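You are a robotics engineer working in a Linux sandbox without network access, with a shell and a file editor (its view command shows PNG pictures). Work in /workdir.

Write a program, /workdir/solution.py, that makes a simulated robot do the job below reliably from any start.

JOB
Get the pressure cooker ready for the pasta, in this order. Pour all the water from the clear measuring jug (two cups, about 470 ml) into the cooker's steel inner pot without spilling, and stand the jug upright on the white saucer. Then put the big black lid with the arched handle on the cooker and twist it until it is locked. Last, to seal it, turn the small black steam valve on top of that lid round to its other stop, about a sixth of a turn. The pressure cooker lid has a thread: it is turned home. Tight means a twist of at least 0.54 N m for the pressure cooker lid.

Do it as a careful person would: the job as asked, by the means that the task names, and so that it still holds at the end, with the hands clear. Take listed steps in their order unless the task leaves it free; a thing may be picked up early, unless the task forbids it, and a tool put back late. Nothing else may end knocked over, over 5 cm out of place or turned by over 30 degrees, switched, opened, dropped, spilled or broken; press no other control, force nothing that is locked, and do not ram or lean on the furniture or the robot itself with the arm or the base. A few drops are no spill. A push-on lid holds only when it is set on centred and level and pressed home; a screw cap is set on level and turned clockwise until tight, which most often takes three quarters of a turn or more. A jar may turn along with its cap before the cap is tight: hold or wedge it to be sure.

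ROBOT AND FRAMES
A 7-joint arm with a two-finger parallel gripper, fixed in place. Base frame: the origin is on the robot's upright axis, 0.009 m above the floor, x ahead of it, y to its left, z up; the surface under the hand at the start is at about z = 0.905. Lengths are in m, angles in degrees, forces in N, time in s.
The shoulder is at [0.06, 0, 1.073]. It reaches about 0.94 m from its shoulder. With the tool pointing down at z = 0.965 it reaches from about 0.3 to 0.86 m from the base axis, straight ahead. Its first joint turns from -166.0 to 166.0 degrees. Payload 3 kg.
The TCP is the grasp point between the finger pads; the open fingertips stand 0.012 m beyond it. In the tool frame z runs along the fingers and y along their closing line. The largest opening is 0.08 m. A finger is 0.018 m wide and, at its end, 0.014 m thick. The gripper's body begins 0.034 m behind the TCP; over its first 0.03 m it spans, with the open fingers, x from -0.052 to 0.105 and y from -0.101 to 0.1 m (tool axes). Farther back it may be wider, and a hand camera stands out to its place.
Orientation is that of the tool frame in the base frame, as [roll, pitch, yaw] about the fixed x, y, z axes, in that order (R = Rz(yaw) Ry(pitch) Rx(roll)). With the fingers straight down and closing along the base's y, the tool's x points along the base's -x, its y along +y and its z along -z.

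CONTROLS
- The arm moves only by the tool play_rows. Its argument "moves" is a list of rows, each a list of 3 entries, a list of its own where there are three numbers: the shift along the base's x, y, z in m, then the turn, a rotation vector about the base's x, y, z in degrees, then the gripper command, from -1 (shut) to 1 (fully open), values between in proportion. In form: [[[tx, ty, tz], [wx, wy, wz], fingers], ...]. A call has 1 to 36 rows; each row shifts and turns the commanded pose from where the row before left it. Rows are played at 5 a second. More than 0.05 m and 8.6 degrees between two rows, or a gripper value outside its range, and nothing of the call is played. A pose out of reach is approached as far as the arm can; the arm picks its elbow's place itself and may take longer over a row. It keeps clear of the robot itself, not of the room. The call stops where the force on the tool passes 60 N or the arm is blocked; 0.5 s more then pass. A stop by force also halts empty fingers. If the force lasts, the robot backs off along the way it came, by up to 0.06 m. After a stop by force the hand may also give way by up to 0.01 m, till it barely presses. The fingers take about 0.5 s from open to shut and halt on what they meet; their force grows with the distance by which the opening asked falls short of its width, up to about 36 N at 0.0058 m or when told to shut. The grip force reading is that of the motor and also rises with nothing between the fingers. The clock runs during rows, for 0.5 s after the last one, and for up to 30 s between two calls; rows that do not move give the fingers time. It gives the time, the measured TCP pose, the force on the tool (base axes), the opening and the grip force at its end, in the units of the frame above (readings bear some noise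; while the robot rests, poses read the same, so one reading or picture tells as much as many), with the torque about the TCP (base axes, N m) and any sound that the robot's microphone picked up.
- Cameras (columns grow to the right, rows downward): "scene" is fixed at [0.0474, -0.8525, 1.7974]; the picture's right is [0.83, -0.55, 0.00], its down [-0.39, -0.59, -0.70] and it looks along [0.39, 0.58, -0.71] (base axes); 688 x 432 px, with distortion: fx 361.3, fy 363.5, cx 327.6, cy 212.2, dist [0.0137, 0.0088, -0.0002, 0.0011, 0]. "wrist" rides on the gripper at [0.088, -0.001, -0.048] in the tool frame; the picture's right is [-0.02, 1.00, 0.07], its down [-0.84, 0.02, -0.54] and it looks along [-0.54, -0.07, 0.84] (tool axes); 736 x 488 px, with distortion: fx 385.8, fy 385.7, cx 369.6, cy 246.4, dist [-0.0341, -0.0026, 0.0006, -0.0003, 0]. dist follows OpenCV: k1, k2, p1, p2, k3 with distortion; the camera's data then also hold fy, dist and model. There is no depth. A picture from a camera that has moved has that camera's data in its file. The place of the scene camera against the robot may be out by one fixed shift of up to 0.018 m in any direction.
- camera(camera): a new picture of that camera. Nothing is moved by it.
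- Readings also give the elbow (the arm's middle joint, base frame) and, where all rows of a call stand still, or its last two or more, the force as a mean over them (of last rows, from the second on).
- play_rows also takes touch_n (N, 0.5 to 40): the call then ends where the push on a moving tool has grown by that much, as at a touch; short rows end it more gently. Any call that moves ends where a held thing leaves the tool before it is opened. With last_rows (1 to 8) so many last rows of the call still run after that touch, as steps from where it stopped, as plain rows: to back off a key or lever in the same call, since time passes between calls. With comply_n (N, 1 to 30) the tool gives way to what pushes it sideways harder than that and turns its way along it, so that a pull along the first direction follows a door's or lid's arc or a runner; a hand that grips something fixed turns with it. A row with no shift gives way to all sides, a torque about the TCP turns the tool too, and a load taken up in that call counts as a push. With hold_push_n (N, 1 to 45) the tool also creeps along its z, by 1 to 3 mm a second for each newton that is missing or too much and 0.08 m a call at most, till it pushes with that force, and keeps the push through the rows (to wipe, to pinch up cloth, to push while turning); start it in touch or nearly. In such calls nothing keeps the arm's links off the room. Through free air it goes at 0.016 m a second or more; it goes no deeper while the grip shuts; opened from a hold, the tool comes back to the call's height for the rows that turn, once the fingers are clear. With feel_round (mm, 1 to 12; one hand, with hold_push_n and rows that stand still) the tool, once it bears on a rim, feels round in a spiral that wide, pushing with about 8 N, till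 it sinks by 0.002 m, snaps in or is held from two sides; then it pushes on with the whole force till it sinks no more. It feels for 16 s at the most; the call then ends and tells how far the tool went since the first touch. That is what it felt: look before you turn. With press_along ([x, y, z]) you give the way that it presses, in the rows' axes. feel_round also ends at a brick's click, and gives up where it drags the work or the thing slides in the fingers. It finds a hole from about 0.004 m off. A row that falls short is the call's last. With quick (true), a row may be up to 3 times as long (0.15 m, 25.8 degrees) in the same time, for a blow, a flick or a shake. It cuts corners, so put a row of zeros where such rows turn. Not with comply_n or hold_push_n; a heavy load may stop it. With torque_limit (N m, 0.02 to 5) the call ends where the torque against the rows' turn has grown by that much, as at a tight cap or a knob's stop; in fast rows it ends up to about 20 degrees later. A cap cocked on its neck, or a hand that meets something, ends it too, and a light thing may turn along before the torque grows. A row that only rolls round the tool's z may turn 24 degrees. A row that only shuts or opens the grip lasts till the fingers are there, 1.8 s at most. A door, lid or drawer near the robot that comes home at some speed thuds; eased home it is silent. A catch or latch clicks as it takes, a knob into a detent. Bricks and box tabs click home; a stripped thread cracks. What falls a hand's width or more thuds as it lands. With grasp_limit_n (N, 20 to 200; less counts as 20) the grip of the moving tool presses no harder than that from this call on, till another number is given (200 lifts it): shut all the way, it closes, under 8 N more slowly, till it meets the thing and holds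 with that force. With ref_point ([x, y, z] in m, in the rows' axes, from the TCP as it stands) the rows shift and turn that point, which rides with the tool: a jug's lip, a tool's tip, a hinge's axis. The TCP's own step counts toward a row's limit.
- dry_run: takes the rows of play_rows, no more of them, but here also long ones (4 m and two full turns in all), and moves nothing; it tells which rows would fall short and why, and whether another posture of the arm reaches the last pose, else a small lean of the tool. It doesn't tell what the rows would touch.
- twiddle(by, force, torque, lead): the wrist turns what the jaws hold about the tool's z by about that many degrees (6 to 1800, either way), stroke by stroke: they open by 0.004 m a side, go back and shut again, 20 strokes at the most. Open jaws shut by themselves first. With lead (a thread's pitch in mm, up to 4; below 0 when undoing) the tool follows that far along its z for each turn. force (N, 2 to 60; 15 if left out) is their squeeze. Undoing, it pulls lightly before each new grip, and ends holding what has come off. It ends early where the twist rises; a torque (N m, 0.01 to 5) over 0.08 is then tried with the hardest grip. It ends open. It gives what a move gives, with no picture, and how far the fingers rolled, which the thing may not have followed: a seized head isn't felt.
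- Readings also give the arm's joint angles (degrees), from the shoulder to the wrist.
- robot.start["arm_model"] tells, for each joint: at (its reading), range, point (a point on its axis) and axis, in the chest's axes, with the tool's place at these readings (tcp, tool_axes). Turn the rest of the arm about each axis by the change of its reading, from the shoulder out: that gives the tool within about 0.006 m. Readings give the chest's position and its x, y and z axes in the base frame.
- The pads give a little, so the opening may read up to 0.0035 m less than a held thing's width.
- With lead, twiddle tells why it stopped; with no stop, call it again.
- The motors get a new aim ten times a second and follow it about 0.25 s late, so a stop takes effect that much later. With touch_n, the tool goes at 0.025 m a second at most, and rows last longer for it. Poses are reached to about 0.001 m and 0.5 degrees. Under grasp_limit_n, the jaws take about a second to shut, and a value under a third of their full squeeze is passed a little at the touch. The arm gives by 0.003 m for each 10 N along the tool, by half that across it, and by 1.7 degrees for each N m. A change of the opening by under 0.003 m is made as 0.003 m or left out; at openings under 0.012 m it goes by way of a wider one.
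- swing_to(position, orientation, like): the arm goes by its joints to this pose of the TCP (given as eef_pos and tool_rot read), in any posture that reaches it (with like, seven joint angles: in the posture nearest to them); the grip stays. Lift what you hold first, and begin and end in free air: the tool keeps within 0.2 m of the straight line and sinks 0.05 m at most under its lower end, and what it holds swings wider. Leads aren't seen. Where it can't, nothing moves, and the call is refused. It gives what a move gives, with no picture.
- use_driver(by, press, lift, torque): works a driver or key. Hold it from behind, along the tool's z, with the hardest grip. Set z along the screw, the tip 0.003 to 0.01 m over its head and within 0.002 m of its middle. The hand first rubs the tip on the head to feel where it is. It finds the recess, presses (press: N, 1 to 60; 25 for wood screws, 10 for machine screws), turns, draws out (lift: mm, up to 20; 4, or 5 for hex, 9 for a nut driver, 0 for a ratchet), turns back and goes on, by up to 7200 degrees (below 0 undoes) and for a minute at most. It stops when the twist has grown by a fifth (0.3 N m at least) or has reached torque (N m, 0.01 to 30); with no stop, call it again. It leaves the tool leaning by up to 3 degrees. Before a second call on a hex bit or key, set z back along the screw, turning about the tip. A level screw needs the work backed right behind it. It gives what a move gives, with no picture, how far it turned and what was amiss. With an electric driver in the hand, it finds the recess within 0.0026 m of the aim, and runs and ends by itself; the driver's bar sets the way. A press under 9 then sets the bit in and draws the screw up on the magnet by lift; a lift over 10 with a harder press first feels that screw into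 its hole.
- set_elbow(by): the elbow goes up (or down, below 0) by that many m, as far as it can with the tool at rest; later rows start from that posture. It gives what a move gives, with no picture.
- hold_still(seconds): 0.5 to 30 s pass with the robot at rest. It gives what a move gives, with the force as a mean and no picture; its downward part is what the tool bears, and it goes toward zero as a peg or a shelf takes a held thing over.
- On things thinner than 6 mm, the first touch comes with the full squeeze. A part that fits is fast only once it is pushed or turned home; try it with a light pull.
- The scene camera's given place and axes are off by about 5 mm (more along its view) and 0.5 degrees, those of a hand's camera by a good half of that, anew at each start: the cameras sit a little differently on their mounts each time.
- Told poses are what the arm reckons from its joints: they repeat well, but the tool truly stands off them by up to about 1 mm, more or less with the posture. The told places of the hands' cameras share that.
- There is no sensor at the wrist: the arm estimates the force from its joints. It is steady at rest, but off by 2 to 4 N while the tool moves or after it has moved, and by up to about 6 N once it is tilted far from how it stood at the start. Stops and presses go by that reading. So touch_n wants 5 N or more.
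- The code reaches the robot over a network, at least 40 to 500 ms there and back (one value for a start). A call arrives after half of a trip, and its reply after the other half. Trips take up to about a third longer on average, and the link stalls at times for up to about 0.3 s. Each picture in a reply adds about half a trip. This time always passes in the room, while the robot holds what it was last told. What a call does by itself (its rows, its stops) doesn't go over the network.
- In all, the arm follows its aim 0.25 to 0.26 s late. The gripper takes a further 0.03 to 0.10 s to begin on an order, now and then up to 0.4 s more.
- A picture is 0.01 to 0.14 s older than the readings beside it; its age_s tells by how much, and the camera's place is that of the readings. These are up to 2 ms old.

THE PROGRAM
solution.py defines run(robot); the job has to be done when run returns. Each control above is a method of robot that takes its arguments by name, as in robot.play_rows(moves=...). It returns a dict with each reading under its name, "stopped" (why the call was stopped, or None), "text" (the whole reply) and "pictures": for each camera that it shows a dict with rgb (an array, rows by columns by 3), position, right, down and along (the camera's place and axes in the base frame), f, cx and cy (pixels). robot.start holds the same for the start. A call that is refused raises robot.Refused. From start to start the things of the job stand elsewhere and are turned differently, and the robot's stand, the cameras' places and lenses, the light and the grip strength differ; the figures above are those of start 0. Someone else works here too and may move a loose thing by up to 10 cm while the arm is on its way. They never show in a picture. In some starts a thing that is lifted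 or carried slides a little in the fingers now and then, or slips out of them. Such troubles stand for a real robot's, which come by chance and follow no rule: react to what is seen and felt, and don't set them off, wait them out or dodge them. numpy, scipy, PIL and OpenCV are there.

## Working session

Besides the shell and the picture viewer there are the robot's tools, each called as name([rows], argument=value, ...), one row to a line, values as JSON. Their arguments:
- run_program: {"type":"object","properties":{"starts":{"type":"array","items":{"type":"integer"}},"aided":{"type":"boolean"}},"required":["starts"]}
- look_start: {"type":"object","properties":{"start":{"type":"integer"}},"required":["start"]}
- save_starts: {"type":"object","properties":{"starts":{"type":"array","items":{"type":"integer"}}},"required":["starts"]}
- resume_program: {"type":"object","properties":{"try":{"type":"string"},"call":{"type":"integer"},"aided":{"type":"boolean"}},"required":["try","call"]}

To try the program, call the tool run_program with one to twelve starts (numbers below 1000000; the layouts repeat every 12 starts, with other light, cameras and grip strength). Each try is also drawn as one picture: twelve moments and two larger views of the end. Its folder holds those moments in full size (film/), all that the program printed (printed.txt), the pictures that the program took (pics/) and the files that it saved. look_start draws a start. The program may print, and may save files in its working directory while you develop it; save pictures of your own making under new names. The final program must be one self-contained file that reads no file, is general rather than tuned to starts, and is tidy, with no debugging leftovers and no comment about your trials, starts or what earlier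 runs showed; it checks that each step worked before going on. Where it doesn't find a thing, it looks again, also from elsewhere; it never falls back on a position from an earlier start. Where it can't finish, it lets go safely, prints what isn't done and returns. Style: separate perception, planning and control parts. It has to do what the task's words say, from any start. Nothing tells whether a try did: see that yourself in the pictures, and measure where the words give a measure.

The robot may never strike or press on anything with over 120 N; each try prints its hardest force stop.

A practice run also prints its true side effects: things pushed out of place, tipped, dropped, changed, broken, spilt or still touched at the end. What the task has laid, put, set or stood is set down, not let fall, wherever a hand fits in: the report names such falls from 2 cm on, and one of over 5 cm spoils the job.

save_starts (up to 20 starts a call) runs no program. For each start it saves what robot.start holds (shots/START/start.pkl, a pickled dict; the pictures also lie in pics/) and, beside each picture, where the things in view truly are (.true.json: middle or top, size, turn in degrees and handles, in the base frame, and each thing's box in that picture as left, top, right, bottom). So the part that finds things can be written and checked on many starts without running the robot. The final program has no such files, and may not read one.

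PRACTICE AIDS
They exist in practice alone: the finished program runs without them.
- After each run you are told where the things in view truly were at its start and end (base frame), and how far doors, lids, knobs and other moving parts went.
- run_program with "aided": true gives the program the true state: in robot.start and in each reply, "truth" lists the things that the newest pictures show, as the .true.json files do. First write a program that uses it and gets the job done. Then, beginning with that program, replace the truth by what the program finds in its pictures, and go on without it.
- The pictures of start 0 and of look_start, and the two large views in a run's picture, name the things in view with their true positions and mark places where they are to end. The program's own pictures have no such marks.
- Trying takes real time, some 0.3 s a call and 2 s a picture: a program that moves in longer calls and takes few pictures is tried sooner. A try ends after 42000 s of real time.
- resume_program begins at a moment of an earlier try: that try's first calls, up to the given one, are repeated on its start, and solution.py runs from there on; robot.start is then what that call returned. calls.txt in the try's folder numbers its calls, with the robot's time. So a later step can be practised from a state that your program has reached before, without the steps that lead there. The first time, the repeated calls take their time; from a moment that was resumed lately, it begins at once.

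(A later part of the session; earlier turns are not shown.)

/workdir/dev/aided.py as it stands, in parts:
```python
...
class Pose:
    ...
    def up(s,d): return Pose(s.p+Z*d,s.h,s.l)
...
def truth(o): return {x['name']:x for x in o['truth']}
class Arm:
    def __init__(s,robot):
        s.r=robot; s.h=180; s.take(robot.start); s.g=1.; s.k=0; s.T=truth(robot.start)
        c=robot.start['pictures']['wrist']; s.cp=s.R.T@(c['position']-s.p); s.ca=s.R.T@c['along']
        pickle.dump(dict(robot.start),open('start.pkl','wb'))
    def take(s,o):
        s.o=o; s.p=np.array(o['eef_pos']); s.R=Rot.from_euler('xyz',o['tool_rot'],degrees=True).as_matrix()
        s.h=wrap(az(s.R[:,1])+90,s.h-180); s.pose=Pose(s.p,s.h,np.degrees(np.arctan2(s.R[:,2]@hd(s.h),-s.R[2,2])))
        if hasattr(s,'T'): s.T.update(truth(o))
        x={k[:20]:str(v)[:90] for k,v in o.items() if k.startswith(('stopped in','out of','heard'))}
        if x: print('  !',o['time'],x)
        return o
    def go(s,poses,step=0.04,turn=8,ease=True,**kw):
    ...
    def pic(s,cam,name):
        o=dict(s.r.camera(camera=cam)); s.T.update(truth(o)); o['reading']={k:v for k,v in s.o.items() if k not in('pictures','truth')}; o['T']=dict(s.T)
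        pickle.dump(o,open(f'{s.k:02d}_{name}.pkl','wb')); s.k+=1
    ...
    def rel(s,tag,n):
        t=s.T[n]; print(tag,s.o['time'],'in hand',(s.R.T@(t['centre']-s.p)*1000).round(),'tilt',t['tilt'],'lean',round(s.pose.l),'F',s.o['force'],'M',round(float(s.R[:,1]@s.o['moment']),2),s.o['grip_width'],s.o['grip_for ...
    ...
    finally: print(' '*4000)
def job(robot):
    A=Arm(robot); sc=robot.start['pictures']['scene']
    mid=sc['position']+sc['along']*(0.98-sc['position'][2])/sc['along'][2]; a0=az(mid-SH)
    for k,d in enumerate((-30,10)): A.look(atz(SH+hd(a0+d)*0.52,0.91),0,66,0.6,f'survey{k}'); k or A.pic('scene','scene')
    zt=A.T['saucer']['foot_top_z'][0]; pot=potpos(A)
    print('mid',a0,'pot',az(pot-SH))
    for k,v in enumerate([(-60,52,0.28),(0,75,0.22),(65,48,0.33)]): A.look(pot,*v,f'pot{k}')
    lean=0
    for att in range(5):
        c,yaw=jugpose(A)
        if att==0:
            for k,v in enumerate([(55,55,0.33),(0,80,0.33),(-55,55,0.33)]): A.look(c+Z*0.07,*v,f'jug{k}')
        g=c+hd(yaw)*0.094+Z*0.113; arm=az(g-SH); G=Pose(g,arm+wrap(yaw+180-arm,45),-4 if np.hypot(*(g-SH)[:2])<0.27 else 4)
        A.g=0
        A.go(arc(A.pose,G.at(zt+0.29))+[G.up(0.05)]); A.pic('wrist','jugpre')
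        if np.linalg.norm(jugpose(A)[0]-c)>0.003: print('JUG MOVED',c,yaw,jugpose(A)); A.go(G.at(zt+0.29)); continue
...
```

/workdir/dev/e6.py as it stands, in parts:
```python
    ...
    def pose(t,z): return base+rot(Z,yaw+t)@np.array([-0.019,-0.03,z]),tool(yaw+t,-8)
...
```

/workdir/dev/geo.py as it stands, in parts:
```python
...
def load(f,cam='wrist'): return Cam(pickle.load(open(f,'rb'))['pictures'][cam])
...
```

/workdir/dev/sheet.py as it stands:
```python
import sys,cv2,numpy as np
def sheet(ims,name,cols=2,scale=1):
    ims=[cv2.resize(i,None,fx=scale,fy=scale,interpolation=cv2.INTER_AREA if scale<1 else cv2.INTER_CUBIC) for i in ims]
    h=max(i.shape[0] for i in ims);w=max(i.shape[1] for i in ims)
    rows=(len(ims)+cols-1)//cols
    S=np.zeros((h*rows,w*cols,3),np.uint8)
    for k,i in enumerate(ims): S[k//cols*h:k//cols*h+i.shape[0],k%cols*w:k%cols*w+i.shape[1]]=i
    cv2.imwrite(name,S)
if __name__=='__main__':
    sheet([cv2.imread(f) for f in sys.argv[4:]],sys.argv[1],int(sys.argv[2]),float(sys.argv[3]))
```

```bash
cd /workdir && sed -n 30,40p runs/013_start18/calls.txt; sed -n 18,22p runs/013_start23/calls.txt
python3 - <<'E'
s=open('dev/aided.py').read()
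head=s[:s.index('def job(robot)')]
head=head.replace("s.r=robot; s.h=180; s.take(robot.start); s.g=1.; s.k=0; s.T=truth(robot.start)\n        c=robot.start['pictures']['wrist']","s.r=robot; s.h=180; s.take(robot.start); s.g=1.; s.k=0; o=robot.camera(camera='wrist'); s.T=truth(o)\n        c=o['pictures']['wrist']").replace("        pickle.dump(dict(robot.start),open('start.pkl','wb'))\n","")
open('dev/head.py','w').write(head)
open('solution.py','w').write(head+'''
def job(robot):
    A=Arm(robot); A.g=-1; z0=A.p[2]
    ok=A.go(A.pose.up(0.2),0.008); A.rel('lift',J); print(A.p[2]-z0,A.T[J])
    for k in range(5):
        A.take(robot.hold_still(seconds=0.5)); print(A.T[J])
    A.pic('wrist','after')
''')
E
```

```text
30 57.9 s play_rows
31 58.3 s camera
32 58.8 s camera
33 61.7 s play_rows
34 66.5 s play_rows
35 71.4 s play_rows
36 75.7 s play_rows
37 78.5 s hold_still
38 78.9 s camera
39 84.0 s play_rows
40 85.9 s play_rows
18 30.3 s play_rows
19 30.6 s camera
20 33.5 s play_rows
21 34.8 s play_rows
22 35.0 s camera
```

resume_program(try="013_start23", call=21, aided=true)

```text
start 23: the program ran to its end; ended at 46 s after 8 calls; force stops 0; side effects: spilled 38 ml or g; saucer was pushed out of place; cup measure was pushed out of place; pasta box was pushed out of place; something was spilt; picture: runs/014_start23/film.png
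truly, at the start (base frame, m): measuring jug middle [0.18, -0.374, 0.984], turned 152.0 degrees; inner pot middle [0.534, -0.246, 1.067], turned -88.0 degrees; saucer middle [0.077, -0.532, 0.922], turned -133.0 degrees; pressure cooker middle [0.53, -0.246, 1.027], turned -88.0 degrees; steam valve middle [0.647, -0.667, 0.982], turned to 0.0 degrees (shut 0.0, open 60.0)
truly, at the end (base frame, m): measuring jug middle [0.466, -0.423, 0.984], turned 90.0 degrees; inner pot middle [0.534, -0.246, 1.067], turned -88.0 degrees; saucer middle [0.03, -0.55, 0.922], turned -115.0 degrees; pressure cooker middle [0.53, -0.246, 1.027], turned -88.0 degrees; steam valve middle [0.647, -0.667, 0.982], turned to 0.0 degrees (shut 0.0, open 60.0); plus key middle [0.417, -0.29, 1.077], slid to -0.0 (shut 0.0, open 0.002); warm key middle [0.415, -0.284, 1.042], slid to -0.0 (shut 0.0, open 0.002); saute key middle [0.409, -0.251, 1.042], slid to -0.0 (shut 0.0, open 0.002); start key middle [0.412, -0.27, 1.016], slid to -0.0 (shut 0.0, open 0.002); stop key middle [0.41, -0.231, 1.016], slid to -0.0 (shut 0.0, open 0.002); small black bowl middle [-0.092, -0.607, 0.943], turned -158.0 degrees; open pasta box back flap middle [0.162, -0.748, 1.119], turned to 114.7 degrees (shut 0.0, open 185.0); lid middle [0.047, -0.748, 1.066], turned -71.0 degrees; jar of tomato sauce middle [0.047, -0.748, 0.991], turned -71.0 degrees
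truly, parts that move: steam valve turns from 0 (shut) to 60 (open) degrees: 0 at the start, 0 to 0 on the way, 0 at the end; plus key slides from 0 (shut) to 2 (open) mm: -0 at the start, -0 to -0 on the way, -0 at the end; minus key slides from 0 (shut) to 2 (open) mm: -0 at the start, -0 to -0 on the way, -0 at the end; saute key slides from 0 (shut) to 2 (open) mm: -0 at the start, -0 to -0 on the way, -0 at the end; warm key slides from 0 (shut) to 2 (open) mm: -0 at the start, -0 to -0 on the way, -0 at the end; pressure key slides from 0 (shut) to 2 (open) mm: -0 at the start, -0 to -0 on the way, -0 at the end; start key slides from 0 (shut) to 2 (open) mm: -0 at the start, -0 to -0 on the way, -0 at the end; stop key slides from 0 (shut) to 2 (open) mm: -0 at the start, -0 to -0 on the way, -0 at the end
```

```bash
cd /workdir && dev/last 1 200
```

```text
== /workdir/runs/014_start23
  ! 38.8 {'stopped in row 16': 'the held thing left the tool; the commanded pose is now the measured one'}
lift 38.8 in hand [ 39.  -2. 155.] tilt 3 lean 4 F [-0.3, -0.4, 0.4] M -0.03 0.0 50.8 [-144.  -61.   43.  143.   41.   90.   88.]
0.1126999999999998 {'name': 'measuring jug', 'centre': [0.161, -0.362, 0.986], 'size': [0.162, 0.12, 0.145], 'yaw': 76.0, 'tilt': 3, 'foot_top_z': [0.908, 1.063], 'handles': [[0.179, -0.292, 0.985]]}
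{'name': 'measuring jug', 'centre': [0.16, -0.543, 0.996], 'size': [0.162, 0.12, 0.145], 'yaw': -112.0, 'tilt': 13, 'foot_top_z': [0.904, 1.088], 'handles': [[0.133, -0.609, 1.008]]}
{'name': 'measuring jug', 'centre': [0.294, -0.494, 0.991], 'size': [0.162, 0.12, 0.145], 'yaw': -112.0, 'tilt': 11, 'foot_top_z': [0.904, 1.078], 'handles': [[0.266, -0.562, 0.989]]}
{'name': 'measuring jug', 'centre': [0.456, -0.427, 0.986], 'size': [0.162, 0.12, 0.145], 'yaw': 149.0, 'tilt': 2, 'foot_top_z': [0.91, 1.062], 'handles': [[0.394, -0.389, 0.991]]}
{'name': 'measuring jug', 'centre': [0.466, -0.423, 0.984], 'size': [0.162, 0.12, 0.145], 'yaw': 90.0, 'tilt': 0, 'foot_top_z': [0.912, 1.057], 'handles': [[0.467, -0.35, 0.987]]}
{'name': 'measuring jug', 'centre': [0.466, -0.423, 0.984], 'size': [0.162, 0.12, 0.145], 'yaw': 90.0, 'tilt': 0, 'foot_top_z': [0.912, 1.057], 'handles': [[0.467, -0.35, 0.987]]}
```

```bash
cd /workdir && cat dev/head.py > solution.py && cat >> solution.py <<'E'
def job(robot):
    A=Arm(robot); A.g=-1; z0=A.p[2]
    A.take(robot.play_rows(moves=[[[0,0,0],[0,0,0],-1]]*2,grasp_limit_n=42)); A.rel('lim',J)
    ok=A.go(A.pose.up(0.26),0.012); A.rel('lift',J); print(A.p[2]-z0,A.T[J])
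    for k in range(4):
        A.take(robot.hold_still(seconds=0.5)); print(A.T[J])
E
```

```text
(no output)
```

resume_program(try="013_start23", call=21, aided=true)

```text
start 23: the program ran to its end; ended at 48 s after 8 calls; force stops 0; side effects: measuring jug tipped; measuring jug is still touched; picture: runs/015_start23/film.png
truly, at the start (base frame, m): measuring jug middle [0.18, -0.374, 0.984], turned 152.0 degrees; inner pot middle [0.534, -0.246, 1.067], turned -88.0 degrees; saucer middle [0.077, -0.532, 0.922], turned -133.0 degrees; pressure cooker middle [0.53, -0.246, 1.027], turned -88.0 degrees; steam valve middle [0.647, -0.667, 0.982], turned to 0.0 degrees (shut 0.0, open 60.0)
truly, at the end (base frame, m): measuring jug middle [0.144, -0.352, 1.207], turned 155.0 degrees; inner pot middle [0.534, -0.246, 1.067], turned -88.0 degrees; saucer middle [0.077, -0.532, 0.922], turned -133.0 degrees; pressure cooker middle [0.53, -0.246, 1.027], turned -88.0 degrees; steam valve middle [0.647, -0.667, 0.982], turned to 0.0 degrees (shut 0.0, open 60.0); open pasta box front flap middle [0.192, -0.652, 1.119], turned to 125.0 degrees (shut 0.0, open 185.0); plus key middle [0.417, -0.29, 1.077], slid to -0.0 (shut 0.0, open 0.002); warm key middle [0.415, -0.284, 1.042], slid to -0.0 (shut 0.0, open 0.002); saute key middle [0.409, -0.25, 1.042], slid to -0.0 (shut 0.0, open 0.002); pressure key middle [0.413, -0.217, 1.042], slid to -0.0 (shut 0.0, open 0.002); start key middle [0.412, -0.27, 1.016], slid to -0.0 (shut 0.0, open 0.002); stop key middle [0.41, -0.231, 1.016], slid to -0.0 (shut 0.0, open 0.002); open pasta box back flap middle [0.209, -0.718, 1.119], turned to 115.0 degrees (shut 0.0, open 185.0)
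truly, parts that move: steam valve turns from 0 (shut) to 60 (open) degrees: 0 at the start, 0 to 0 on the way, 0 at the end; start key slides from 0 (shut) to 2 (open) mm: -0 at the start, -0 to -0 on the way, -0 at the end; warm key slides from 0 (shut) to 2 (open) mm: -0 at the start, -0 to -0 on the way, -0 at the end; saute key slides from 0 (shut) to 2 (open) mm: -0 at the start, -0 to -0 on the way, -0 at the end; plus key slides from 0 (shut) to 2 (open) mm: -0 at the start, -0 to -0 on the way, -0 at the end; stop key slides from 0 (shut) to 2 (open) mm: -0 at the start, -0 to -0 on the way, -0 at the end; pressure key slides from 0 (shut) to 2 (open) mm: -0 at the start, -0 to -0 on the way, -0 at the end; open pasta box front flap turns from 0 (shut) to 185 (open) degrees: 125 at the start, 125 to 125 on the way, 125 at the end
```

```bash
cd /workdir && dev/last 1 160
```

```text
== /workdir/runs/015_start23
lim 36.3 in hand [70. -1. 47.] tilt 0 lean 4 F [0.0, -1.3, 2.1] M -0.07 0.0109 39.8 [-142.  -61.   55.  156.   52.   77.   86.]
lift 42.7 in hand [26. -3. 80.] tilt 38 lean 4 F [-2.4, -0.1, -5.8] M -0.05 0.0109 40.4 [-148.  -54.   35.  120.   32.  106.   92.]
0.25949999999999984 {'name': 'measuring jug', 'centre': [0.144, -0.352, 1.207], 'size': [0.162, 0.12, 0.145], 'yaw': 155.0, 'tilt': 38, 'foot_top_z': [1.098, 1.
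{'name': 'measuring jug', 'centre': [0.144, -0.352, 1.207], 'size': [0.162, 0.12, 0.145], 'yaw': 155.0, 'tilt': 38, 'foot_top_z': [1.099, 1.316], 'handles': [[0
{'name': 'measuring jug', 'centre': [0.144, -0.352, 1.207], 'size': [0.162, 0.12, 0.145], 'yaw': 155.0, 'tilt': 38, 'foot_top_z': [1.099, 1.316], 'handles': [[0
{'name': 'measuring jug', 'centre': [0.144, -0.352, 1.207], 'size': [0.162, 0.12, 0.145], 'yaw': 155.0, 'tilt': 38, 'foot_top_z': [1.099, 1.316], 'handles': [[0
{'name': 'measuring jug', 'centre': [0.144, -0.352, 1.207], 'size': [0.162, 0.12, 0.145], 'yaw': 155.0, 'tilt': 38, 'foot_top_z': [1.099, 1.316], 'handles': [[0
```

```bash
cd /workdir && sed -i 's/grasp_limit_n=42/grasp_limit_n=58/; s/up(0.26),0.012/up(0.26),0.008/' solution.py
```

```text
(no output)
```

resume_program(try="013_start23", call=21, aided=true)

```text
start 23: the program ran to its end; ended at 50 s after 8 calls; force stops 0; side effects: measuring jug is still touched; picture: runs/016_start23/film.png
truly, at the start (base frame, m): measuring jug middle [0.18, -0.374, 0.984], turned 152.0 degrees; inner pot middle [0.534, -0.246, 1.067], turned -88.0 degrees; saucer middle [0.077, -0.532, 0.922], turned -133.0 degrees; pressure cooker middle [0.53, -0.246, 1.027], turned -88.0 degrees; steam valve middle [0.647, -0.667, 0.982], turned to 0.0 degrees (shut 0.0, open 60.0)
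truly, at the end (base frame, m): measuring jug middle [0.18, -0.373, 1.244], turned 152.0 degrees; inner pot middle [0.534, -0.246, 1.067], turned -88.0 degrees; saucer middle [0.077, -0.532, 0.922], turned -133.0 degrees; pressure cooker middle [0.53, -0.246, 1.027], turned -88.0 degrees; steam valve middle [0.647, -0.667, 0.982], turned to 0.0 degrees (shut 0.0, open 60.0); open pasta box front flap middle [0.192, -0.652, 1.119], turned to 125.0 degrees (shut 0.0, open 185.0); plus key middle [0.417, -0.29, 1.077], slid to -0.0 (shut 0.0, open 0.002); warm key middle [0.415, -0.284, 1.042], slid to -0.0 (shut 0.0, open 0.002); saute key middle [0.409, -0.25, 1.042], slid to -0.0 (shut 0.0, open 0.002); pressure key middle [0.413, -0.217, 1.042], slid to -0.0 (shut 0.0, open 0.002); start key middle [0.412, -0.27, 1.016], slid to -0.0 (shut 0.0, open 0.002); stop key middle [0.41, -0.231, 1.016], slid to -0.0 (shut 0.0, open 0.002); open pasta box back flap middle [0.209, -0.718, 1.119], turned to 115.0 degrees (shut 0.0, open 185.0)
truly, parts that move: steam valve turns from 0 (shut) to 60 (open) degrees: 0 at the start, 0 to 0 on the way, 0 at the end; start key slides from 0 (shut) to 2 (open) mm: -0 at the start, -0 to -0 on the way, -0 at the end; warm key slides from 0 (shut) to 2 (open) mm: -0 at the start, -0 to -0 on the way, -0 at the end; saute key slides from 0 (shut) to 2 (open) mm: -0 at the start, -0 to -0 on the way, -0 at the end; plus key slides from 0 (shut) to 2 (open) mm: -0 at the start, -0 to -0 on the way, -0 at the end; stop key slides from 0 (shut) to 2 (open) mm: -0 at the start, -0 to -0 on the way, -0 at the end; pressure key slides from 0 (shut) to 2 (open) mm: -0 at the start, -0 to -0 on the way, -0 at the end; open pasta box front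 flap turns from 0 (shut) to 185 (open) degrees: 125 at the start, 125 to 125 on the way, 125 at the end
```

```bash
cd /workdir && dev/last 1 130
```

```text
== /workdir/runs/016_start23
lim 36.3 in hand [70. -0. 47.] tilt 0 lean 4 F [-0.6, 0.7, 2.2] M -0.02 0.0109 66.6 [-142.  -61.   55.  156.   52.   77.   86.]
lift 45.1 in hand [70. -1. 46.] tilt 0 lean 4 F [-0.4, 0.9, -4.9] M -0.51 0.0109 67.0 [-148.  -54.   34.  120.   33.  106.   92.]
0.2608999999999999 {'name': 'measuring jug', 'centre': [0.18, -0.373, 1.245], 'size': [0.162, 0.12, 0.145], 'yaw': 152.0, 'tilt': 
{'name': 'measuring jug', 'centre': [0.18, -0.373, 1.245], 'size': [0.162, 0.12, 0.145], 'yaw': 152.0, 'tilt': 0, 'foot_top_z': [1
{'name': 'measuring jug', 'centre': [0.18, -0.373, 1.245], 'size': [0.162, 0.12, 0.145], 'yaw': 152.0, 'tilt': 0, 'foot_top_z': [1
{'name': 'measuring jug', 'centre': [0.18, -0.373, 1.244], 'size': [0.162, 0.12, 0.145], 'yaw': 152.0, 'tilt': 1, 'foot_top_z': [1
{'name': 'measuring jug', 'centre': [0.18, -0.373, 1.244], 'size': [0.162, 0.12, 0.145], 'yaw': 152.0, 'tilt': 1, 'foot_top_z': [1
```

```bash
cd /workdir && cat > dev/kin.py <<'E'
import sys,glob; sys.path.insert(0,'dev')
from geo import *
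from scipy.spatial.transform import Rotation as Rot
def P(d,n): return pickle.load(open(glob.glob(f'{d}/*_{n}.pkl')[0] if n!='start' else d+'/start.pkl','rb'))
RUNS=sorted(glob.glob('runs/01[23]_start*'),key=lambda s:s[-2:])
if __name__=='__main__':
    s=P(RUNS[0],'start'); print(s['arm_model'])
    for d in RUNS:
        o=P(d,'lidshut'); r=o['reading']; T=o['T']; pot=np.array(T['inner pot']['centre']); zt=T['saucer']['foot_top_z'][0]; pot[2]=zt
        lid=np.array(T['pressure cooker lid']['centre']); sh=np.array([0.06,0,1.073]); u=(lid-sh)*[1,1,0]; D=np.linalg.norm(u); u/=D; v=np.cross(Z,u)
        f=lambda p:np.array([(p-sh)@u,(p-sh)@v,p[2]-zt]).round(3)
        print(d[-2:],round(D,3),'sh',round(1.073-zt,3),'pot',f(pot)[:2],'elbow',f(np.array(r['elbow'])),'tcp',f(np.array(r['eef_pos'])),np.round(r['joint angles']))
E
python3 dev/kin.py
```

```text
{'at': [1.43, -14.26, -0.45, 82.79, -0.1, 111.47, 0.96], 'range': [[-164.0, 164.0], [-99.0, 99.0], [-164.0, 164.0], [6.0, 174.0], [-164.0, 164.0], [-33.0, 179.0], [-209.0, 119.0]], 'point': [[0.06, 0.0, 0.0], [0.06, 0.0, 0.0], [-0.0178, -0.0019, 0.3063], [0.0621, -0.0006, 0.3266], [0.3892, 0.0047, 0.5439], [0.3892, 0.0047, 0.5439], [0.4772, 0.0062, 0.4369]], 'axis': [[0.0, 0.0, 1.0], [-0.0249, 0.9997, 0.0], [-0.2463, -0.0061, 0.9692], [-0.0174, 0.9998, 0.0019], [0.9305, 0.0155, 0.366], [-0.0167, 0.9999, 0.0002], [0.0, 0.0002, -1.0]], 'slides': [False, False, False, False, False, False, False], 'tcp': [0.4772, 0.0062, 0.3369], 'tool_axes': [[-1.0, 0.0001, 0.0], [0.0001, 1.0, 0.0002], [0.0, 0.0002, -1.0]]}
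12 0.864 sh 0.168 pot [0.52  0.184] elbow [0.324 0.011 0.214] tcp [ 0.866 -0.002  0.119] [-38.  68.  16.  25. -27.  68.  34.]
13 0.813 sh 0.163 pot [0.475 0.197] elbow [0.275 0.082 0.318] tcp [ 0.812 -0.     0.098] [ 38.  50. -39.  69.  22.  50.  22.]
14 0.842 sh 0.162 pot [0.491 0.172] elbow [0.299 0.032 0.289] tcp [ 0.843 -0.001  0.093] [ 12.  53. -16.  55.   4.  53.  27.]
15 0.794 sh 0.162 pot [0.443 0.172] elbow [ 0.262 -0.023  0.355] tcp [ 0.795 -0.001  0.098] [-11.  40.  16.  77. -27.  47.  41.]
16 0.817 sh 0.153 pot [0.462 0.166] elbow [0.277 0.009 0.327] tcp [ 0.817 -0.     0.098] [  7.  43.  -1.  68. -11.  49.  31.]
17 0.814 sh 0.164 pot [0.448 0.136] elbow [ 0.275 -0.013  0.339] tcp [0.814 0.001 0.099] [ -9.  43.  10.  71. -19.  47.  31.]
18 0.808 sh 0.163 pot [0.457 0.169] elbow [0.271 0.025 0.343] tcp [0.809 0.    0.098] [ 6. 42. -9. 73. -5. 46. 30.]
19 0.809 sh 0.156 pot [0.457 0.171] elbow [ 0.271 -0.008  0.338] tcp [ 0.808 -0.001  0.097] [ -4.  42.   8.  72. -19.  48.  36.]
20 0.849 sh 0.152 pot [0.504 0.185] elbow [ 0.306 -0.007  0.265] tcp [ 0.85  -0.001  0.101] [-49.  56.  16.  48. -27.  60.  40.]
21 0.816 sh 0.157 pot [0.472 0.186] elbow [ 0.28  -0.029  0.322] tcp [ 0.816 -0.     0.098] [-11.  46.  21.  67. -32.  53.  44.]
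22 0.799 sh 0.149 pot [0.475 0.158] elbow [0.261 0.048 0.339] tcp [0.798 0.    0.098] [-25.  40. -22.  76.   7.  46.  22.]
23 0.871 sh 0.161 pot [0.511 0.155] elbow [0.32  0.02  0.225] tcp [0.864 0.003 0.115] [-34.  65. -25.  31.  14.  65.  22.]
```

```bash
cd /workdir && cp dev/aided.py solution.py && cat > dev/show.py <<'E'
import sys; sys.path.insert(0,'dev')
from kin import *
from sheet import sheet
names=sys.argv[1].split(','); cols=int(sys.argv[2]); sc=float(sys.argv[3]); sel=sys.argv[4:] 
ims=[]
for d in RUNS:
    if sel and d[-2:] not in sel: continue
    for n in names:
        o=P(d,n)['pictures']; im=np.array(list(o.values())[0]['rgb'])[...,::-1].copy(); cv2.putText(im,d[-2:]+n,(5,25),0,0.8,(0,255,255),2); ims.append(im)
sheet(ims,'pics/s.png',cols,sc)
E
python3 dev/show.py survey0,survey1 4 0.5 12 13 14 15 16 17 18 19
```

```text
(no output)
```

View /workdir/pics/s.png

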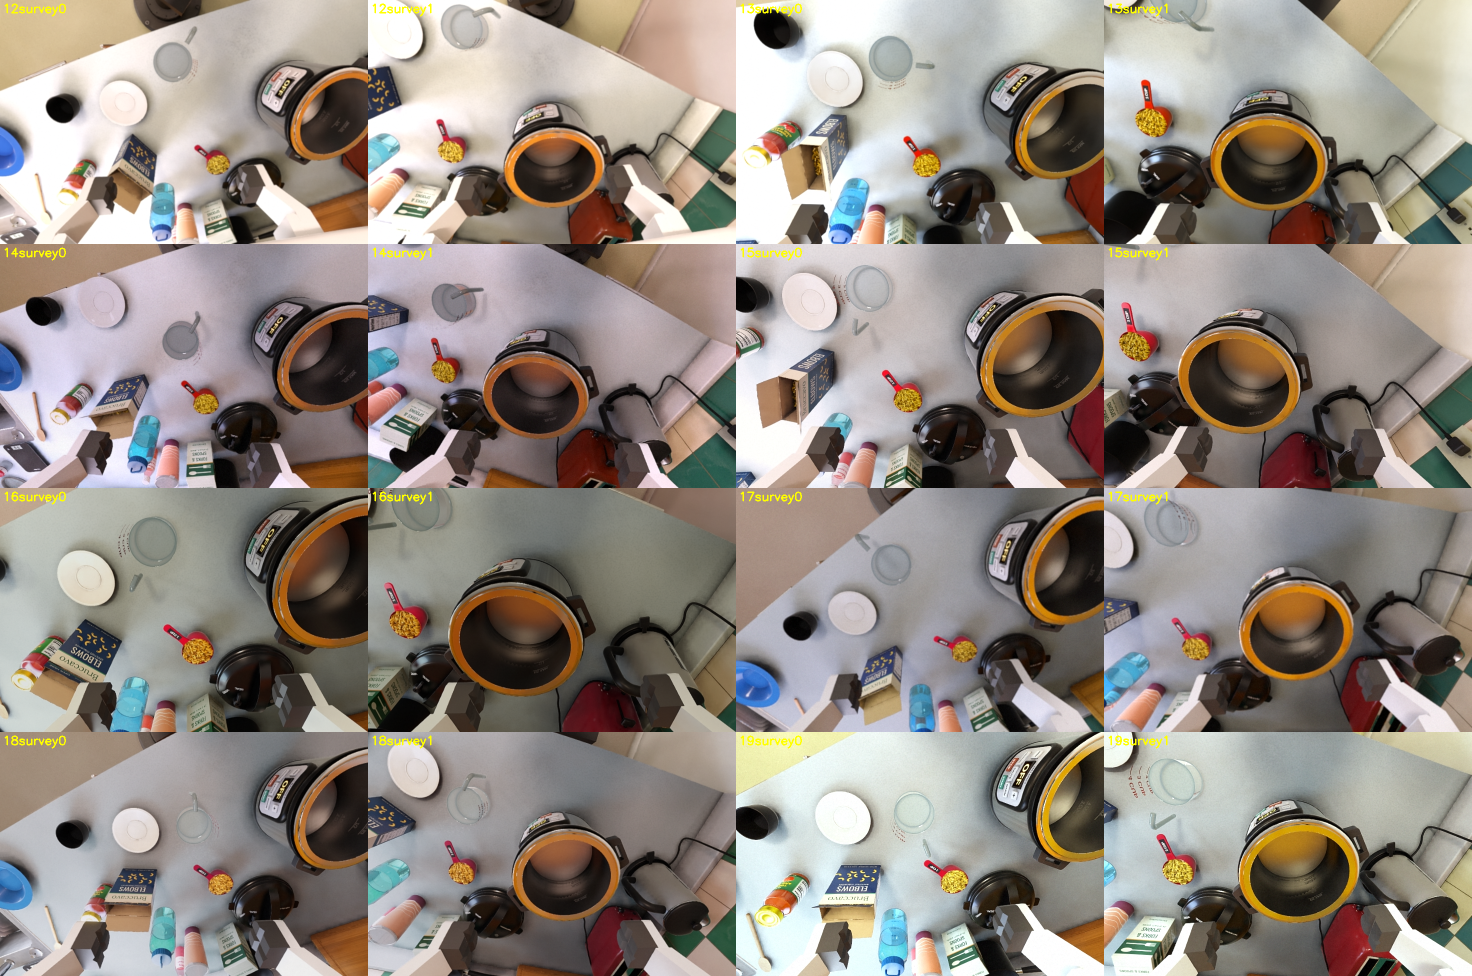

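```bash
cd /workdir && python3 dev/show.py pot0,pot1,pot2,jug0,jug1,jug2,jugpre,jugshut,juglift 3 0.7 19 && cp pics/s.png pics/s1.png && python3 dev/show.py jug1,jugpre 4 0.5 12 13 14 15 16 17 18 20
```

```text
(no output)
```

View /workdir/pics/s1.png

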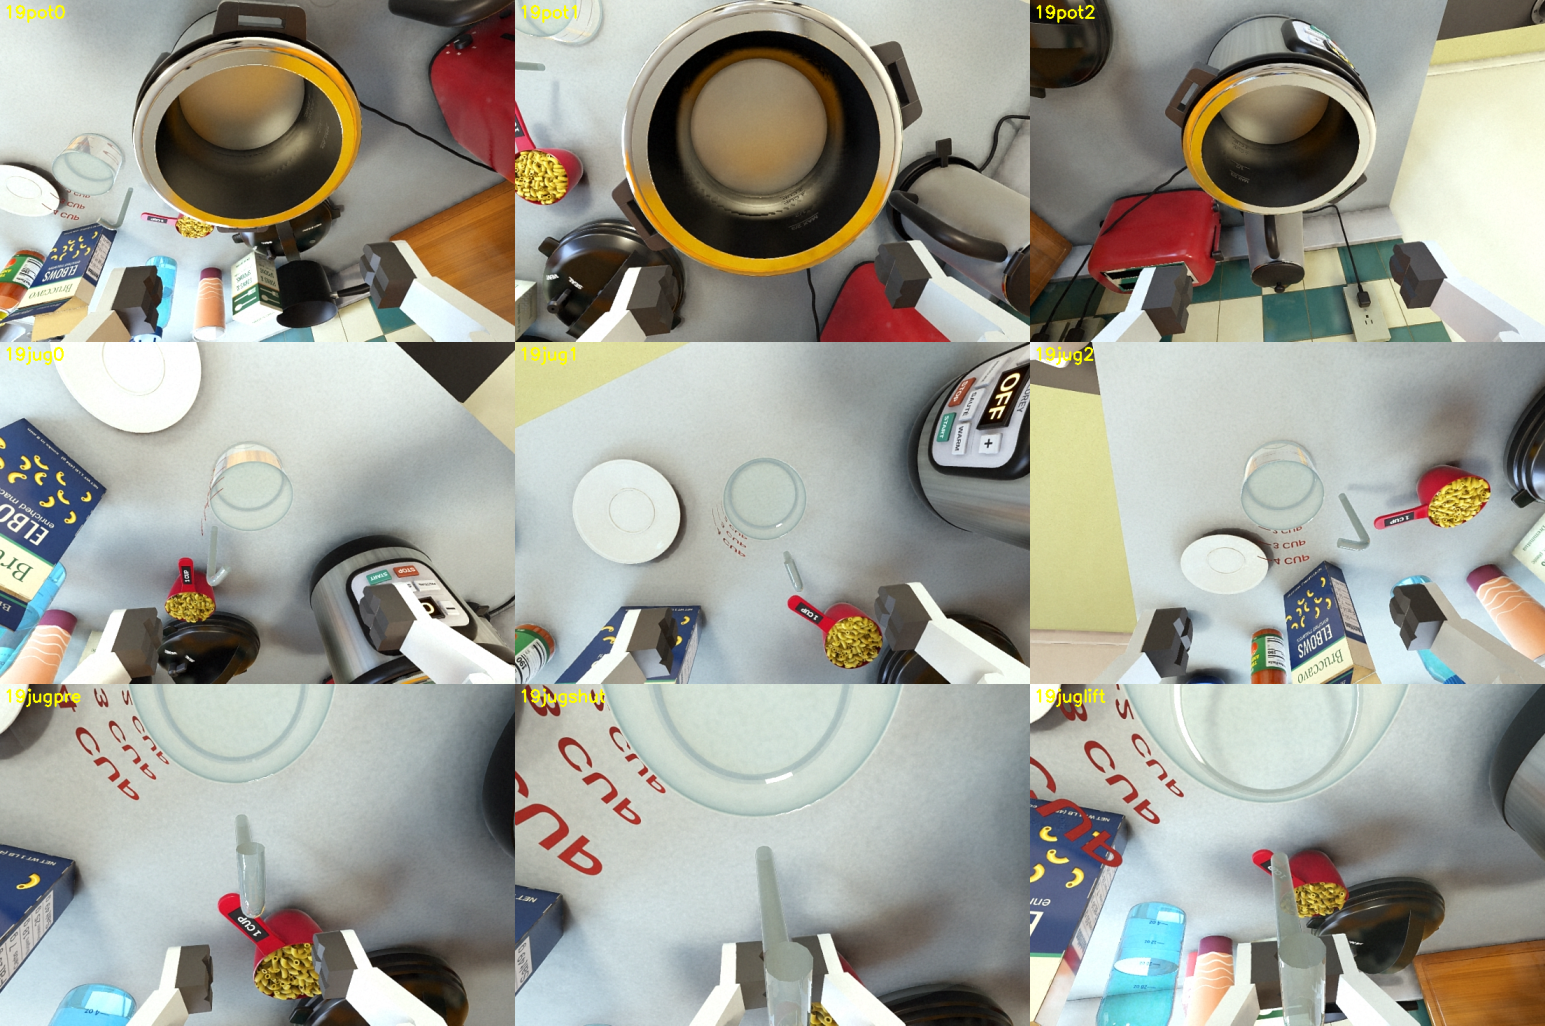

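View /workdir/pics/s.png

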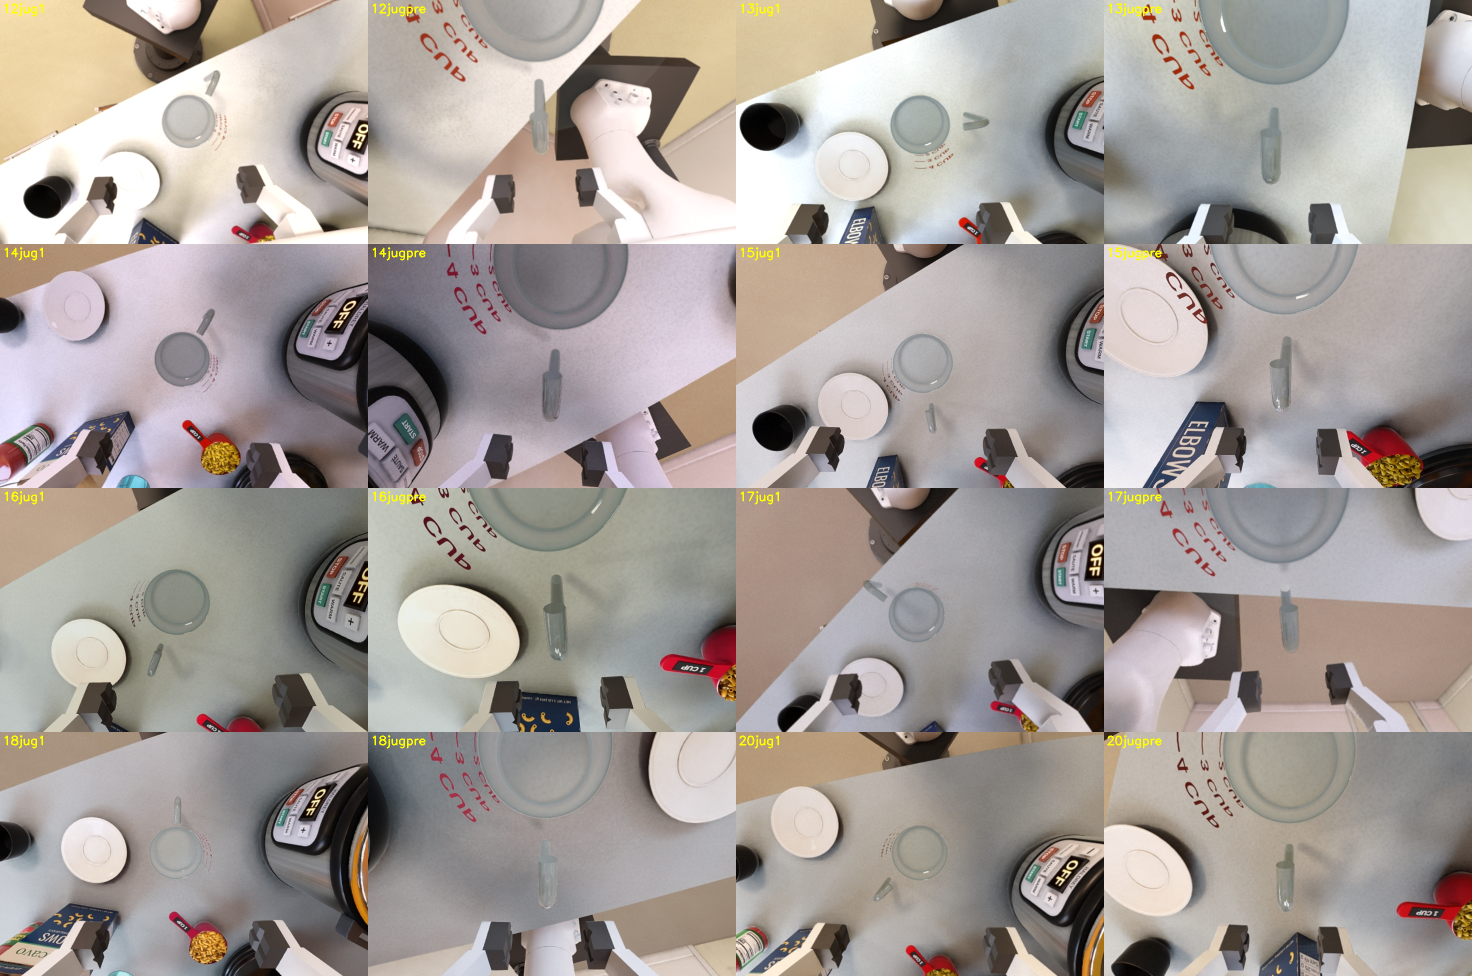

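```bash
cd /workdir && python3 dev/show.py potheld,over,poured,sauheld,saulow,placed,placed2,potfull,lid0,lid1,lidpre,lidshut,lidover,lidon,valve0,valve1 4 0.53 13
```

```text
(no output)
```

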